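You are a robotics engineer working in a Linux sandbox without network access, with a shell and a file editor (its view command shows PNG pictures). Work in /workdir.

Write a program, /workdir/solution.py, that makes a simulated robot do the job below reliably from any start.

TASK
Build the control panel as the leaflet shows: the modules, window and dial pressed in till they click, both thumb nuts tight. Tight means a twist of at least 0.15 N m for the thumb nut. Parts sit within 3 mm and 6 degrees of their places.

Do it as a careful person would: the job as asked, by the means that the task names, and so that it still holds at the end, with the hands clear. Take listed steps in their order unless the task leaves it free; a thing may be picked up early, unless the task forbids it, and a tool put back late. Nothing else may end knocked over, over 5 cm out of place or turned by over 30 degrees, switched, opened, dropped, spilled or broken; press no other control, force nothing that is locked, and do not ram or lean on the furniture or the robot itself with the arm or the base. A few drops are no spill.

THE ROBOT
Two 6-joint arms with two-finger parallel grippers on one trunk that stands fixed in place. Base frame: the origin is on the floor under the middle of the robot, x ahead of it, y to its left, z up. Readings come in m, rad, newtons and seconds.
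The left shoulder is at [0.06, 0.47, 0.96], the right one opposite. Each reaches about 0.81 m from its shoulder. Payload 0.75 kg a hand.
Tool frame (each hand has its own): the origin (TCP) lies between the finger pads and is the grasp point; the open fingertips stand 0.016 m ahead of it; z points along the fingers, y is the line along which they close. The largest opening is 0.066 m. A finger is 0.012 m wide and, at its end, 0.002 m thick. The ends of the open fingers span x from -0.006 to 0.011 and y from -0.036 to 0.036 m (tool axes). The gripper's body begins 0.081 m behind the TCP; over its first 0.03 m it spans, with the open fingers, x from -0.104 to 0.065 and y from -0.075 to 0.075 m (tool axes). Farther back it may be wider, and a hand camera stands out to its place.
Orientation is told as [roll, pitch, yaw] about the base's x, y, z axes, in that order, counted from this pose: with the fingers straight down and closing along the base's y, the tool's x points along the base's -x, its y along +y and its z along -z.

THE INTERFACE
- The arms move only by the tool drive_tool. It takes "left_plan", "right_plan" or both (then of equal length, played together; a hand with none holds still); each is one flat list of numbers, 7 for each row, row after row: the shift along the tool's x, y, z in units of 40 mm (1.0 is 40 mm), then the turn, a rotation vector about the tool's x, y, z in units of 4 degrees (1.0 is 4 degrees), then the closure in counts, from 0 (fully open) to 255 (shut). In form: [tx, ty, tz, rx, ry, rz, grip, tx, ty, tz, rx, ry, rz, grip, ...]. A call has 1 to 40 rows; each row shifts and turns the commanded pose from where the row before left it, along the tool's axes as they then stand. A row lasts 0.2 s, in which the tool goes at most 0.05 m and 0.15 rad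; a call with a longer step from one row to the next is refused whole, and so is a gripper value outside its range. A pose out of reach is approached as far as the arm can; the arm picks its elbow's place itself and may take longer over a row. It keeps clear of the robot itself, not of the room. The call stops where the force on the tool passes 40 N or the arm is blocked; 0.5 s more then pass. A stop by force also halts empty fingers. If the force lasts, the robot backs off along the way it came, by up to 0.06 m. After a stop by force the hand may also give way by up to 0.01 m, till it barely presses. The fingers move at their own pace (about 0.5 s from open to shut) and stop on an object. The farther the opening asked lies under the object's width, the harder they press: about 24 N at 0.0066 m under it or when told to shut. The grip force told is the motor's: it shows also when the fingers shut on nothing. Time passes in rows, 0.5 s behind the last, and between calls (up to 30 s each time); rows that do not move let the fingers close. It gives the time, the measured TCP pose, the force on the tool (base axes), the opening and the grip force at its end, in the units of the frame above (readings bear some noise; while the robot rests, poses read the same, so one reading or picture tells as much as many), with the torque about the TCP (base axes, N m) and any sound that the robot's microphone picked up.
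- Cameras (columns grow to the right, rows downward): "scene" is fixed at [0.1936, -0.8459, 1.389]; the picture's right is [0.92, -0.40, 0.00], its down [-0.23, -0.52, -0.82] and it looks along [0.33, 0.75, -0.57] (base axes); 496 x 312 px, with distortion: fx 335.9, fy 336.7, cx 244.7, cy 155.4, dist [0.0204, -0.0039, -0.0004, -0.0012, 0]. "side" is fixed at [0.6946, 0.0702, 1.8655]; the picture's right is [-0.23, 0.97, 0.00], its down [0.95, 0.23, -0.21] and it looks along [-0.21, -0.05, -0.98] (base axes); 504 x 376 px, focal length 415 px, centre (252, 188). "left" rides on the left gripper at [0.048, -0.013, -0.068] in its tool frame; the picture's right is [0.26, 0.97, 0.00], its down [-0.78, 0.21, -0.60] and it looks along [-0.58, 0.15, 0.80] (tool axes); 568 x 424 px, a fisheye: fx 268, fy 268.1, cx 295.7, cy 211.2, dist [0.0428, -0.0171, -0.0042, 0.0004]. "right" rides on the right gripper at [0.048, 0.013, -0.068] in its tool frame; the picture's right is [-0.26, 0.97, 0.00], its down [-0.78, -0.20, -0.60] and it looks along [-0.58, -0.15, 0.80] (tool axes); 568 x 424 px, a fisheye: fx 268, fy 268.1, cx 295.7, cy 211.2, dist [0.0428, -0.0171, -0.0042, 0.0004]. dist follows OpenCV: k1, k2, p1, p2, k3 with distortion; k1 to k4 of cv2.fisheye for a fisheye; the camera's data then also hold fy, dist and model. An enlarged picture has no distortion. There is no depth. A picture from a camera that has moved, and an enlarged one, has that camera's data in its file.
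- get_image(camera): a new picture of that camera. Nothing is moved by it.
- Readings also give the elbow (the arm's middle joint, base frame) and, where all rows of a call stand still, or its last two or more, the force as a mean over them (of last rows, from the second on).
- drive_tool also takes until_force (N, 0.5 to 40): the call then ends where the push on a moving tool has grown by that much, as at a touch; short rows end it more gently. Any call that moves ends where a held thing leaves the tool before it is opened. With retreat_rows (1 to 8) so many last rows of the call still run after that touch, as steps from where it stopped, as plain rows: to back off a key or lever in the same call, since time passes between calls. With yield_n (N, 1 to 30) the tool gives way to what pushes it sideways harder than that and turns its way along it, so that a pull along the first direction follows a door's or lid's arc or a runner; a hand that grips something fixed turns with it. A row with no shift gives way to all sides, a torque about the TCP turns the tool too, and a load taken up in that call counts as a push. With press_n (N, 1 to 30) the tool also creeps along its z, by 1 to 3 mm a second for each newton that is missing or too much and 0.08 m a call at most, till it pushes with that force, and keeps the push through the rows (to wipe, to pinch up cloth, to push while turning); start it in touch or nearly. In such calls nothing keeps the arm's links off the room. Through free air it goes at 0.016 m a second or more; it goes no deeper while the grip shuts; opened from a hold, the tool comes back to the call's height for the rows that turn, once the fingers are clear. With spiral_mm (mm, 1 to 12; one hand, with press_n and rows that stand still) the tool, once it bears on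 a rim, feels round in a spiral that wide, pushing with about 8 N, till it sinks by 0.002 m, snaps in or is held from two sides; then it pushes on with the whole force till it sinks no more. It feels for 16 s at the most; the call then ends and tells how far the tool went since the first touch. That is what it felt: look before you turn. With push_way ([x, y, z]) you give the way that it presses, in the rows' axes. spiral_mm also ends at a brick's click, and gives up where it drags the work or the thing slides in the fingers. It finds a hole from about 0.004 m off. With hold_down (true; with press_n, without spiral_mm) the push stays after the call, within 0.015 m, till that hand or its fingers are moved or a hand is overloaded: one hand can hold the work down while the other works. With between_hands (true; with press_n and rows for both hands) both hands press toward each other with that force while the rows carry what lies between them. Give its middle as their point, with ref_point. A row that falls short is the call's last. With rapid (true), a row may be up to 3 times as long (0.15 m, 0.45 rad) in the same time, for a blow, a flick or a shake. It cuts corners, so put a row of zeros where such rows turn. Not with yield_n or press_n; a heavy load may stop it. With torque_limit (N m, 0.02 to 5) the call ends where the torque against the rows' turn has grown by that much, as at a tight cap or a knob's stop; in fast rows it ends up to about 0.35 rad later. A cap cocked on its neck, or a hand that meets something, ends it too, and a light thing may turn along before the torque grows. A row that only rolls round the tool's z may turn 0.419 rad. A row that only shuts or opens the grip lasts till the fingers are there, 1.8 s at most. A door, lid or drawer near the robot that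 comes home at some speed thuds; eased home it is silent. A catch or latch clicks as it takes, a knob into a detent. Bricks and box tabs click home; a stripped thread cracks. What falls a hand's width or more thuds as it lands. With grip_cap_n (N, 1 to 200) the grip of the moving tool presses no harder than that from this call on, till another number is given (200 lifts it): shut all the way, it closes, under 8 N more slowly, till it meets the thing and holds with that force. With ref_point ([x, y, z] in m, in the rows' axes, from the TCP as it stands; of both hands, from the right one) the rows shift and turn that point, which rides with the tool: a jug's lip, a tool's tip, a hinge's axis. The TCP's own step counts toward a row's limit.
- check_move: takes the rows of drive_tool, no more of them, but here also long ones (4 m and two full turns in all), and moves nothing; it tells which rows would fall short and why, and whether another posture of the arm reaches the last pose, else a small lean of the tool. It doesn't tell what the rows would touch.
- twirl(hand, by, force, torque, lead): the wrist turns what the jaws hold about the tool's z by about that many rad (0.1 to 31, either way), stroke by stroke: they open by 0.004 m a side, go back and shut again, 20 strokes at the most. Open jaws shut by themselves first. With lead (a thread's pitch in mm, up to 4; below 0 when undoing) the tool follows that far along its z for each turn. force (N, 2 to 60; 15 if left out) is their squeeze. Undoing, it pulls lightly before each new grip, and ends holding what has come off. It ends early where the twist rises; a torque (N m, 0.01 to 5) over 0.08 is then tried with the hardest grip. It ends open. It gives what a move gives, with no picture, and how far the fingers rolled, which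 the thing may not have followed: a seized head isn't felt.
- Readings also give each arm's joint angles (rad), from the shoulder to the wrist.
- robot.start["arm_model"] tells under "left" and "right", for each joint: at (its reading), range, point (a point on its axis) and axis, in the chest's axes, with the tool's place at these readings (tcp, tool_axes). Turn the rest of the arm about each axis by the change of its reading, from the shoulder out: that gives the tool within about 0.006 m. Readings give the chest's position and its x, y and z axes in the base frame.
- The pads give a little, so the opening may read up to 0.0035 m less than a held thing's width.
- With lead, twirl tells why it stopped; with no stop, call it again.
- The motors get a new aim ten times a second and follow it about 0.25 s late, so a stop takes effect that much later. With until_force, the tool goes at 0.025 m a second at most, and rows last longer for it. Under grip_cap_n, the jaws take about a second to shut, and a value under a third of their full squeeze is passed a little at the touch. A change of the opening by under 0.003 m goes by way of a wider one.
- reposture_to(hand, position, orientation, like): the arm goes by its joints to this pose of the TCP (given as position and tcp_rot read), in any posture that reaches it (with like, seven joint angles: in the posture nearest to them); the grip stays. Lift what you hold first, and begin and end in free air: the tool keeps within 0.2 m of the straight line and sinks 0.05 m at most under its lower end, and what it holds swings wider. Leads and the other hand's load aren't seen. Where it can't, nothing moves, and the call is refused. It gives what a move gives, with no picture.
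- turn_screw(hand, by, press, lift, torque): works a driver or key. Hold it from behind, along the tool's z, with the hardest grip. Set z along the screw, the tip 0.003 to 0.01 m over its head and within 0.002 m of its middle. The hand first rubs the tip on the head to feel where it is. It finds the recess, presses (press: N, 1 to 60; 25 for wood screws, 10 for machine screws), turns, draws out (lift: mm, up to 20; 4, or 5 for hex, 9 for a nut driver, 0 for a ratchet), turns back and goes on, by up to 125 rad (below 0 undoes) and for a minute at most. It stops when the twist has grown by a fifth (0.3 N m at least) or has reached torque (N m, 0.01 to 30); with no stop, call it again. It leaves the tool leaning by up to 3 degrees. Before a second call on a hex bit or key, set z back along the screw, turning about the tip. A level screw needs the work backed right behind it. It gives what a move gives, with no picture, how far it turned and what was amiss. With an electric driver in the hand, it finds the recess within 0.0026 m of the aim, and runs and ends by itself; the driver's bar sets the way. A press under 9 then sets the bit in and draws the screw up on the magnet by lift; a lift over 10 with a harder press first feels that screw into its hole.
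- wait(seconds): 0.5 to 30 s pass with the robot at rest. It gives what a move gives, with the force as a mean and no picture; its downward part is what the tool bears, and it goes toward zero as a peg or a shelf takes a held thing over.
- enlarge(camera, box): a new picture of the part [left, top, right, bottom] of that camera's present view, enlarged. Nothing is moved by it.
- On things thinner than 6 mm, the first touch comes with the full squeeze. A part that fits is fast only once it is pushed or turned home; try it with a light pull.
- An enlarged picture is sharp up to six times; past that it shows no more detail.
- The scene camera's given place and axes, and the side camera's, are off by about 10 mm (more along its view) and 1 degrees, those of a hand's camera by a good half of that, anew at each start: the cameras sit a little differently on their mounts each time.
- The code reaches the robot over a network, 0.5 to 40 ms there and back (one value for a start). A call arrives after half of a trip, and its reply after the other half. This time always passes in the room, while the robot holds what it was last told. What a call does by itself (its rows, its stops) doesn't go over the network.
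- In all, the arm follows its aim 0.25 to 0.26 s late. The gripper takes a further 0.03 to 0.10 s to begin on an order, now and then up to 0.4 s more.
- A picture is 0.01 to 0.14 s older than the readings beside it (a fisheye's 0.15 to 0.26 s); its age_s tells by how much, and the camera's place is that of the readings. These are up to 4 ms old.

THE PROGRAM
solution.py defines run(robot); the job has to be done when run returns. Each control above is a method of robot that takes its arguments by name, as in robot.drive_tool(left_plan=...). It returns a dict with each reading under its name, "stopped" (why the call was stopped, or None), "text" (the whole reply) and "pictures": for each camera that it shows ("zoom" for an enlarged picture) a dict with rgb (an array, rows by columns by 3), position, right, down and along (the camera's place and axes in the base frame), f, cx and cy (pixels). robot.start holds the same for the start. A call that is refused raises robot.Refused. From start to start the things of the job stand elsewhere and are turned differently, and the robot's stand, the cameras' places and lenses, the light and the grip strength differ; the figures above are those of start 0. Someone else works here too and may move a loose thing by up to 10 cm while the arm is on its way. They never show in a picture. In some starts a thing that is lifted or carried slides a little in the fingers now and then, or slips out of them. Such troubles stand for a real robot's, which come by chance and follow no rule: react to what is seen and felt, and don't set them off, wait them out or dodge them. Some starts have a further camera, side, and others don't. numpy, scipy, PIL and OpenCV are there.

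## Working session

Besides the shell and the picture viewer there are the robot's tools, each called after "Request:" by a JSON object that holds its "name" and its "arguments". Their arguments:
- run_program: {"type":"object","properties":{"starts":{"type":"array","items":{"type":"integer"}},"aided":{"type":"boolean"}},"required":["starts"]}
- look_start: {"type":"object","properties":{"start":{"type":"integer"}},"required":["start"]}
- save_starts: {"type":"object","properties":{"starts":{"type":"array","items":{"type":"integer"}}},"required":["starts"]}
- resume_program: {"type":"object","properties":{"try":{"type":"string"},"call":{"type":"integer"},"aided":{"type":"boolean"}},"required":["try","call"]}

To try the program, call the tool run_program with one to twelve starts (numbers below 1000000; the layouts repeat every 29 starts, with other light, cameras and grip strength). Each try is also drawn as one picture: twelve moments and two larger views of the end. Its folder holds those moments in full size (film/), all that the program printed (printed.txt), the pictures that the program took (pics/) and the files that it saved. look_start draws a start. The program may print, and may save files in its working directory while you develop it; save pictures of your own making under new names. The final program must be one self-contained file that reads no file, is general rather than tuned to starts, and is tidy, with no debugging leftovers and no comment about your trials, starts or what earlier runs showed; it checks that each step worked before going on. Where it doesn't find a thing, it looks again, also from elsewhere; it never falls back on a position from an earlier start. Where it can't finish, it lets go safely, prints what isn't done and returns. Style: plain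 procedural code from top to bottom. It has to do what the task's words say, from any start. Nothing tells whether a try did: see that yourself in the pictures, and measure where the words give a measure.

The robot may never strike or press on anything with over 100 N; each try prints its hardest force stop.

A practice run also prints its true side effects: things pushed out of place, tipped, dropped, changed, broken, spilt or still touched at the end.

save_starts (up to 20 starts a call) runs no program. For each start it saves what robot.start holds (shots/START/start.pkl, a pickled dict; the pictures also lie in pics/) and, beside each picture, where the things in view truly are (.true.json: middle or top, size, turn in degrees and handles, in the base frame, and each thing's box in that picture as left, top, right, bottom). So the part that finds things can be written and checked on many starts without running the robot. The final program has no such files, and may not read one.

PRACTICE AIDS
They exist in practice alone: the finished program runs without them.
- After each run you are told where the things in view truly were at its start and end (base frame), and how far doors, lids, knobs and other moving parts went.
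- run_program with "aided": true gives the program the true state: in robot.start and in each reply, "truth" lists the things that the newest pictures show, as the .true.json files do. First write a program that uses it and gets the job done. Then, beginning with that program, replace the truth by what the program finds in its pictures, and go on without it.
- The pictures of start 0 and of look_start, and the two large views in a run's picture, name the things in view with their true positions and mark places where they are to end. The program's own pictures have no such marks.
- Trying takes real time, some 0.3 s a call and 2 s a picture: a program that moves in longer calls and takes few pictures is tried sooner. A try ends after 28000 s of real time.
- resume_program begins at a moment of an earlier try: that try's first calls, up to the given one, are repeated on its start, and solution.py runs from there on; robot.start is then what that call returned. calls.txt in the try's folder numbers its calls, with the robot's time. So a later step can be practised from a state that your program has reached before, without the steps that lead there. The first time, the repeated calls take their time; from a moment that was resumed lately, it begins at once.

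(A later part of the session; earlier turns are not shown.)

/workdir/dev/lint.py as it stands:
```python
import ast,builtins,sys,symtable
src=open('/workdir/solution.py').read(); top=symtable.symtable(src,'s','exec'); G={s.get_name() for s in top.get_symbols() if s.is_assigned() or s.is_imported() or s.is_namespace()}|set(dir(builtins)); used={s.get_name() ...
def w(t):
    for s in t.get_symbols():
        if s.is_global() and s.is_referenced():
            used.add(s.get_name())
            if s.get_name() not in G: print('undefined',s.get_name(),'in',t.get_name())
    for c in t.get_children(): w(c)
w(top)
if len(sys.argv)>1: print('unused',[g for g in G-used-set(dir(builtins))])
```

```bash
cd /workdir; wc -l src/*.py; cat build.sh
```

```text
    66 src/00_head.py
   134 src/10_shapes.py
   130 src/20_parts.py
   166 src/30_vision.py
   198 src/35_finding.py
   174 src/40_arms.py
   211 src/45_planning.py
   192 src/50_looking.py
   315 src/60_knowing.py
   375 src/70_handling.py
    78 src/75_nuts.py
   219 src/80_job.py
  2258 total
cd /workdir; cat src/*.py dev/log.py > solution.py; echo "ONLY=${1:-range(19)}" >> solution.py; python3 -c "import solution"; python3 dev/lint.py
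```

```bash
cd /workdir; cat src/00_head.py src/20_parts.py src/40_arms.py
```

```text
"""Builds the control panel of the leaflet with two arms and their hand cameras."""
import re
from contextlib import suppress

import cv2
import numpy as np
from scipy import ndimage
from scipy.optimize import least_squares
from scipy.spatial.transform import Rotation

MM = 0.001
DEG = np.pi / 180
X, Y, Z = np.eye(3)


# ---------------------------------------------------------------- poses

def unit(v):
    return v / (np.linalg.norm(v, axis=-1, keepdims=True) + 1e-12)


def turn(vector):
    return cv2.Rodrigues(np.asarray(vector, float))[0]


def turn_vector(rotation):
    return Rotation.from_matrix(rotation).as_rotvec()


def frame(rotation=None, place=(0, 0, 0)):
    pose = np.eye(4)
    if rotation is not None:
        pose[:3, :3] = rotation
    pose[:3, 3] = place
    return pose


def inverse(pose):
    return frame(pose[:3, :3].T, -pose[:3, :3].T @ pose[:3, 3])


def carry(pose, points):
    return points @ pose[:3, :3].T + pose[:3, 3]


def nudged(pose, step):
    """The pose shifted by step[:3] and turned about its origin by step[3:], in the outer axes."""
    return frame(turn(step[3:]) @ pose[:3, :3], pose[:3, 3] + step[:3])


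def shifted(pose, shift):
    return frame(pose[:3, :3], pose[:3, 3] + shift)


def difference(pose, other):
    """The step that nudges other onto pose."""
    return np.r_[pose[:3, 3] - other[:3, 3], turn_vector(pose[:3, :3] @ other[:3, :3].T)]


def yaw_of(pose):
    return np.arctan2(pose[1, 0], pose[0, 0])


def spread(shift, angle):
    """Covariance of a step, from standard deviations in mm and degrees, for all axes or for each."""
    return np.diag(np.r_[np.ones(3) * shift * MM, np.ones(3) * angle * DEG] ** 2)


# ---------------------------------------------------------------- the kit
# A part's x runs along the panel to the right, its y to the back, its z up from its foot.

BUTTON_SPOTS = [(-24, -25), (4, -25), (32, -25), (60, -25), (94, -25), (100, 22)]
POST_SPOTS = [(-138, 0), (138, 0)]


def socket(x, y, width, depth, top):
    outer = (width + 5.7, None) if depth is None else (width + 5.35, depth + 5.35)
    inner = (width + 0.8, None if depth is None else depth + 0.8)
    return prism(x, y, *outer, 2, top, holes=[(x, y, *inner)], shade=1, weight=(1, 0.3))


def chamfered(width, height, chamfer):
    return (prism(0, 0, width, None, chamfer, height - chamfer),
            prism(0, 0, width - 2 * chamfer, None, 0, chamfer, weight=(0, 0.3)),
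            prism(0, 0, width - 2 * chamfer, None, height - chamfer, height, weight=(0.3, 0)))


def digit(x):
    return prism(x, 0.3, 12.4, 16.5, 17.95, 17.95, holes=[(x, 4.3, 9.6, 5.8), (x, -3.3, 9.6, 6.5)], shade=1,
                 weight=(0.5, 0))


STATION = shape(
    3,
    prism(0, 22, 897, 500, -9, 0, weight=(0.3, 0)),
    *[prism(x, y, 23, None, 0, 6, holes=[(x, y, 15, None)]) for x in (-310, -260, -210) for y in (-27.7, 27.7)],
    *[prism(x, -137, 8, 80, 0, 9) for x in (-98, 81)], *[prism(247.5, y, 112, 8, 0, 9) for y in (-132, 57.5)])
HOUSING = shape(
    2,
    prism(0, 0, 306, 102, 0, 19.5, holes=[(0, 0, 300, 96)]), prism(0, 0, 300, 96, 0, 3, weight=(0.3, 0)),
    *[prism(x, 0, 3, 92, 3, 8, shade=1, weight=(0.5, 0)) for x in (-80, 0, 80)],
    *[prism(x, y, width, None, foot, top, bevel) for x, y in POST_SPOTS
      for width, foot, top, bevel in ((18, 3, 8, 0), (12, 8, 30, 1.2), (5.7, 30, 45, 1))])
BOARD = shape(
    2,
    prism(0, 0, 296, 92, 0, 2, holes=[(x, y, 13, None) for x, y in POST_SPOTS], weight=(1, 0)),
    *[socket(x, y, 14, None, 11.9) for x, y in BUTTON_SPOTS],
    socket(-54, -29, 14, None, 5.9), socket(124, -28, 18, 12, 6.7), socket(32, 20, 80, 30, 6.7),
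    socket(-85, 0, 28, 28, 6.7), socket(-122, 27, 20, 15, 6.7), socket(-122, -27, 20, 15, 6.7),
    prism(-35, 18, 26, 24, 2, 19, 0.6), prism(128, 34, 8, None, 2, 12, 0.6), prism(-58, 37, 8, None, 2, 12, 0.6))
FASCIA = shape(
    2,
    prism(0, 0, 306, 102, 10, 13, weight=(1, 0),
          holes=[(-85, 0, 41.3, None), (32, 20, 71.4, 23.5), *[(x, y, 6.6, None) for x, y in POST_SPOTS],
                 *[(x, y, 15.3, None) for x, y in BUTTON_SPOTS]]),
    prism(0, 0, 306, 102, 0, 10, holes=[(0, 0, 300, 96)], weight=(0, 0.3)))
SELECTOR = shape(1, prism(0, 0, 28, 28, 0, 12, 0.6), prism(0, 0, 6, None, 12, 35.2),
                 prism(0, 0, 4.4, None, 35.2, 36, weight=(0.5, 0)))
DISPLAY = shape(1.5, prism(0, 0, 80, 30, 0, 18, 0.6), prism(0, -10, 70.6, 2.1, 17.95, 17.95, shade=1),
                digit(-19.4), digit(0.4), digit(17.4))
BUZZER = shape(0.7, *chamfered(14, 15, 1), prism(0, 0, 3.1, None, 14.97, 14.97, shade=1, weight=(2, 0)))
PLUG = shape(1, prism(0, 0, 18, 12, 0, 17, 0.6))
RELAY = shape(1, prism(0, 0, 20, 15, 0, 16, 0.6))
BUTTON = shape(0.8, *chamfered(14, 30, 1.5))
RING = shape(1, prism(0, 0, 37, None, 0, 1.5, holes=[(0, 0, 8.3, None)], weight=(0, 0)),
             prism(0, 0, 40, None, 1.5, 8.5, holes=[(0, 0, 6.8, None)]),
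             prism(0, 0, 37, None, 8.5, 10, holes=[(0, 0, 8.3, None)], weight=(0.5, 0)))
NUT = shape(0.8, prism(0, 0, 14, None, 0, 4.8, holes=[(0, 0, 6.6, None)], weight=(0, 0.5)),
            prism(0, 0, 22, None, 4.8, 15.2, weight=(1, 0.5)),
            prism(0, 0, 20.4, None, 15.2, 16, holes=[(0, 0, 6.6, None)], weight=(1, 0)))
DIAL = shape(1.5, prism(0, 0, 45.9, None, 0, 18.1, weight=(0.7, 1)), prism(0, 0, 42, None, 18.1, 20, weight=(0.2, 0)))
WINDOW = shape(1.5, prism(0, 0, 70.6, 22.6, 0, 3, weight=(0, 0.3)),
               prism(0, 0, 78, 32, 3, 10.5, 0.4, holes=[(0, 0, 68, 23)], weight=(1, 0.5)))
LANE = shape(20, prism(0, 0, 326, 122, 0, 20))
LEAFLET = shape(20, prism(0, 150, 440, 300, -4, 0))
RACK_CORNER = frame(None, np.array([600, 0, 0]) * MM)
LEAFLET_STAND = frame(turn(60 * DEG * X), np.array([-30, 116, 0]) * MM)


def kind(model, folds, colour, pinches=(), ups=(Z,), reversible=False):
    """A kind of thing. It looks the same in so many turns about its z, or in all if folds is 0.

    colour bounds its redness, blueness and lightness, as logarithms against the mat's.
    A pinch is a place to grip it: middle, the closing line's angles from its y, width, drawback.
    ups are the axes that may point upward while it lies about. A reversible thing has no top or bottom.
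    """
    alike = [turn(Z * yaw) @ flip for yaw in np.linspace(0, 2 * np.pi, folds or 24, endpoint=False)
             for flip in [np.eye(3), turn(np.pi * X)][:1 + reversible]]
    return {"model": model, "folds": folds, "colour": np.reshape(colour, (3, 2)), "pinches": pinches, "ups": ups,
            "reversible": reversible, "alike": np.array([frame(rotation) for rotation in alike])}


def box_pinches(width, depth, height):
    return [((0, 0, height), (90, 270), width, 0), ((0, 0, height), ACROSS, depth, 0)]


ACROSS, ANY_WAY = (0, 180), range(0, 360, 15)
PALE_GREY = (-0.04, 0.04, 0.035, 0.12, -1.0, 1.2)
BUTTON_PINCHES = [((0, 0, 20), ANY_WAY, 14, 0)]
KINDS = {
    "station": kind(STATION, 1, (-0.2, 0.2, -0.2, 0.2, -1.0, 1.0)),
    "housing": kind(HOUSING, 2, (-0.12, 0.04, 0.04, 0.2, -2.5, 0.0)),
    "circuit board": kind(BOARD, 1, (-2.0, -0.15, -1.0, -0.06, -2.0, 0.5),
                          [((x, -25, 7.5), range(half - 45, half + 46, 15), 19.7, abs(x) / 60)
                           for x in (-24, 4, 32) for half in ACROSS]),
    "fascia": kind(FASCIA, 1, (0.0, 0.06, -0.03, 0.05, -0.2, 1.2),
                   [((x, y, 10), ACROSS, width, drawback + x / 40)
                    for x in (13, 30) for y, width, drawback in ((41.4, 19.3, 0), (-21.4, 59.3, 1))]),
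    "selector switch": kind(SELECTOR, 4, (0.225, 0.6, -0.7, -0.05, -1.8, 0.4),
                            box_pinches(28, 28, 10) + [((0, 0, z), ANY_WAY, 6, z / 10 - 1) for z in (20, 29)], (Z, X)),
    "display": kind(DISPLAY, 1, (-0.25, 0.04, 0.04, 0.25, -3.5, 0.1),
                    [((x, 0, 13), ACROSS, 30, abs(x) / 25) for x in (-20, 0, 20)], (Z, Y)),
    "buzzer": kind(BUZZER, 0, (-0.14, 0.07, -0.01, 0.15, -3.5, -0.1), [((0, 0, 11.5), ANY_WAY, 14, 0)], (Z, X)),
    "coding plug": kind(PLUG, 2, (0.35, 0.85, -2.0, -0.17, -1.8, 0.7), box_pinches(18, 12, 12.5), (Z, X, Y), True),
    "relay": kind(RELAY, 2, (-2.0, -0.04, 0.22, 1.2, -2.0, 0.7), box_pinches(20, 15, 12), (Z, X, Y), True),
    "grey button": kind(BUTTON, 0, PALE_GREY, BUTTON_PINCHES, (Z, X), True),
    "green button": kind(BUTTON, 0, (-2.0, -0.3, -1.2, -0.18, -1.5, 0.8), BUTTON_PINCHES, (Z, X), True),
    "red button": kind(BUTTON, 0, (0.35, 2.0, -0.28, 0.15, -2.5, 0.5), BUTTON_PINCHES, (Z, X), True),
    "light ring": kind(RING, 0, (-0.16, -0.04, 0.05, 0.16, -0.7, 1.2), [((0, 0, 5.5), ANY_WAY, 40, 0)], (Z,), True),
    "thumb nut": kind(NUT, 0, (-0.01, 0.2, -0.15, 0.11, -2.0, 1.2), [((0, 0, 9), ANY_WAY, 22, 0)], (Z, X)),
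    "dial": dict(kind(DIAL, 0, PALE_GREY, [((0, 0, 11), ANY_WAY, 46, 0)]), alike=np.eye(4)[None]),
    "window": kind(WINDOW, 2, (-0.25, 0.06, -0.08, 0.2, -3.5, -0.6),
                   [((x, 0, 7.5), ACROSS, 32, abs(x) / 25) for x in (-20, 0, 20)]),
}

# The leaflet's steps: the part, and its seat in the housing's frame in mm.
STEPS = [
    ("circuit board", (0, 0, 8)),
    ("selector switch", (-85, 0, 10)), ("display", (32, 20, 10)),
    ("buzzer", (-54, -29, 10)), ("coding plug", (124, -28, 10)), ("relay", (-122, 27, 10)), ("relay", (-122, -27, 10)),
    *[(colour + " button", (x, y, 10)) for colour, (x, y) in zip(["grey"] * 4 + ["green", "red"], BUTTON_SPOTS)],
    ("light ring", (-85, 0, 22)),
    ("fascia", (0, 0, 20)),
    *[("thumb nut", (x, y, 33)) for x, y in POST_SPOTS],
    ("dial", (-85, 0, 34)), ("window", (32, 20, 30)),
]


# ---------------------------------------------------------------- the arms

JOINTS = [0, 1, 3, 4, 5, 6]
TOOL_DOWN = np.diag([-1.0, 1.0, -1.0])
TOOL_LENGTH = 0.2
ARM_LENGTH = 0.606
HAND_RADIUS = 0.135
FULL_GAP = 0.066
STIFFNESS = np.array([70, 220, 200, 50, 60, 20])
# How far a joint's command has to lead it to turn it backward, and forward; and how that grows with the reach.
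LAG = np.array([[-4.8, -7, -18, -2.5, -3, -4], [5, 6, -2.5, 1.5, 0.8, 4.5]]) * 1e-3
LAG_BY_REACH = np.array([[0, -59, 0, 0, 0, 0], [0, -29, 0, 0, 0, 0]]) * 1e-3


def chain(arm, angles):
    """The tool's pose at these joint angles, and its derivative by them."""
    pose, axes, points = np.eye(4), [], []
    for axis, point, angle in zip(arm["axes"], arm["points"], angles - arm["at"]):
        axes.append(pose[:3, :3] @ axis)
        points.append(carry(pose, point))
        rotation = turn(axis * angle)
        pose = pose @ frame(rotation, point - rotation @ point)
    pose = pose @ arm["tool"]
    return pose, np.hstack([np.cross(axes, pose[:3, 3] - points), axes]).T


def solve(arm, pose, angles):
    """The joint angles near the given ones that bring the tool to the pose."""
    for _ in range(8):
        reached, slope = chain(arm, angles)
        step = np.linalg.solve(slope.T @ slope + 1e-6 * np.eye(6), slope.T @ difference(pose, reached))
        angles = angles + step / max(1, np.abs(step).max() / 0.4)
        if np.abs(step).max() < 2e-3:
            break
    return angles


def take_readings(arm, reply):
    name = arm["name"]
    rotation = Rotation.from_euler("xyz", reply[name + "_tcp_rot"]).as_matrix() @ TOOL_DOWN
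    arm["read"] = frame(rotation, reply[name + "_position"])
    arm["angles"] = solve(arm, arm["read"], np.array(reply[name + "_joint angles"])[JOINTS])
    arm["gap"] = reply[name + "_finger_gap"]
    arm["sounds"] += re.findall("snap|pop", str(reply.get("heard")))


def make_arm(robot, name):
    model = robot.start["arm_model"][name]
    chest = frame(np.transpose(robot.start["chest axes"]), robot.start["chest position"])
    arm = {"robot": robot, "name": name, "grip": 0, "lag": np.zeros(6), "in step": False, "sounds": [],
           "errors": np.zeros(12), "white": np.full(3, 4.8), "rack": frame(None, 9 * X),
           "at": np.array(model["at"])[JOINTS], "points": carry(chest, np.array(model["point"])[JOINTS]),
           "axes": unit(np.array(model["axis"])[JOINTS] @ chest[:3, :3].T),
           "tool": chest @ frame(turn(turn_vector(np.transpose(model["tool_axes"]))), model["tcp"])}
    arm["shoulder"] = arm["points"][1]
    take_readings(arm, robot.start)
    arm["lens"] = robot.start["pictures"][name]
    arm["mount"] = inverse(arm["read"]) @ picture_pose(arm["lens"])
    return arm


def tool_pose(arm):
    """Where the tool truly is, allowing for the joints' zero errors."""
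    return chain(arm, arm["angles"] + arm["errors"][:6])[0]


def drive(arm, aims, rest=0, **options):
    """Commands the joint angles in aims one row each, then rests for so many rows."""
    last, plan = chain(arm, arm["angles"] + arm["lag"])[0], []
    for angles in aims:
        pose = chain(arm, angles)[0]
        step = inverse(last) @ pose
        shift, vector = step[:3, 3], turn_vector(step[:3, :3])
        count = int(max(np.linalg.norm(shift) / 0.049, np.linalg.norm(vector) / (0.44 if "rapid" in options else 0.148))) + 1
        for k in range(count):
            plan += [*(turn(-vector * k / count) @ shift / count / 0.04), *(vector / count / (4 * DEG)), arm["grip"]]
        last = pose
    plan += [0, 0, 0, 0, 0, 0, arm["grip"]] * rest
    aim = aims[-1] if len(aims) else arm["angles"] + arm["lag"]
    for first in range(0, len(plan), 280):
        rows = [float(number) for number in plan[first:first + 280]]
        reply = arm["robot"].drive_tool(**{arm["name"] + "_plan": rows}, **options)
        take_readings(arm, reply)
        arm["lag"] = aim - arm["angles"]
        if reply["stopped"]:
            arm["lag"], arm["in step"] = np.zeros(6), False
            raise RuntimeError(reply["stopped"])
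        if "out of reach" in reply["text"]:
            arm["lag"], arm["in step"] = np.clip(arm["lag"], *(LAG + 0.5 * LAG_BY_REACH)), False
            raise RuntimeError(f"the {arm['name']} arm falls short")
    return reply


def get_in_step(arm):
    """Commands the pose at which the arm stands, if it isn't known what pose is commanded."""
    pose, angles = arm["read"], arm["angles"]
    if not arm["in step"]:
        with suppress(arm["robot"].Refused):
            take_readings(arm, arm["robot"].reposture_to(
                hand=arm["name"], position=pose[:3, 3].tolist(), like=np.insert(angles, 2, 0).tolist(),
                orientation=Rotation.from_matrix(pose[:3, :3] @ TOOL_DOWN).as_euler("xyz").tolist()))
            arm["lag"], arm["in step"] = angles - arm["angles"], True
        note(" in step", arm["in step"], arm["lag"] * 1e3)


def toward_shoulder(arm, point):
    return unit((arm["shoulder"] - point) * [1, 1, 0])


def lean_and_twist(arm, pose):
    """The tool's lean from the upright, and its roll from having the camera toward the shoulder."""
    axis = np.cross(-Z, pose[:3, 2])
    lean = unit(axis) * np.arctan2(np.linalg.norm(axis), -pose[2, 2])
    side = turn(-lean) @ pose[:3, 0]
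    inward = arm["shoulder"] - carry(pose, -TOOL_LENGTH * Z)
    return lean, np.arctan2(inward[0] * side[1] - inward[1] * side[0], inward[:2] @ side[:2])


def posed(arm, place, lean, twist):
    leaning = turn(lean)
    inward = arm["shoulder"] - place - TOOL_LENGTH * leaning[:, 2]
    return frame(leaning @ turn(Z * (np.arctan2(-inward[1], -inward[0]) + twist)) @ TOOL_DOWN, place)


def from_rack(arm, tools, shifts=0.0):
    """The level way from the rack beside the bench to the body of the hand."""
    body = carry(inverse(arm["rack"]), tools[..., :3, 3] - 0.11 * tools[..., :3, 2] + shifts)
    return np.minimum(body[..., :2], -1e-6) @ arm["rack"][:3, :2].T


def between(arm, start, end, pace=1.0):
    """The poses of a straight move, one for each row, bent where it would overstretch the arm or near the rack."""
    ends = [np.hstack([pose[:3, 3], *lean_and_twist(arm, pose)]) for pose in (start, end)]
    change = ends[1] - ends[0]
    angle = max(np.linalg.norm(change[3:]), np.linalg.norm(difference(end, start)[3:]))
    count = int(max(np.linalg.norm(change[:3]) / 0.04, angle / 0.13) / pace) + 1
    for state in np.linspace(*ends, count + 1)[1:]:
        pose = posed(arm, state[:3], state[3:6], state[6])
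        away = from_rack(arm, pose)
        pose = shifted(pose, unit(away) * max(0, HAND_RADIUS - np.linalg.norm(away)))
        wrist = carry(pose, -TOOL_LENGTH * Z) - arm["shoulder"]
        yield shifted(pose, unit(wrist) * min(0, ARM_LENGTH - 0.007 - np.linalg.norm(wrist)))


def play_of(arm, pose):
    return LAG + LAG_BY_REACH * np.linalg.norm((carry(pose, -0.15 * Z) - arm["shoulder"])[:2])


def push(arm, targets, rest=0, **options):
    """Leads the tool through (pose, force) pairs, one a row.

    Each joint's command leads it by enough to overcome its friction, and to press with the force by its softness.
    """
    angles, before, lag, aims = arm["angles"] + arm["errors"][:6], arm["angles"], arm["lag"], []
    for pose, force in targets:
        angles = solve(arm, pose, angles)
        aim = angles - arm["errors"][:6] + force @ chain(arm, angles)[1][:3] / STIFFNESS
        before, lag = aim, np.clip(lag + 8 * (aim - before), *play_of(arm, pose))
        aims.append(aim + lag)
    return drive(arm, aims, rest, **options)


def move(arm, *poses, pace=1.0, rest=0):
    """Takes the tool along straight lines through the poses."""
    get_in_step(arm)
    legs = zip((tool_pose(arm), *poses), poses)
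    push(arm, [(pose, np.zeros(3)) for start, end in legs for pose in between(arm, start, end, pace)], rest)


def set_gap(arm, gap):
    """Sets the opening that the next rows ask for."""
    arm["grip"] = float(np.clip(255 * (1 - gap / FULL_GAP), 0, 255))
```

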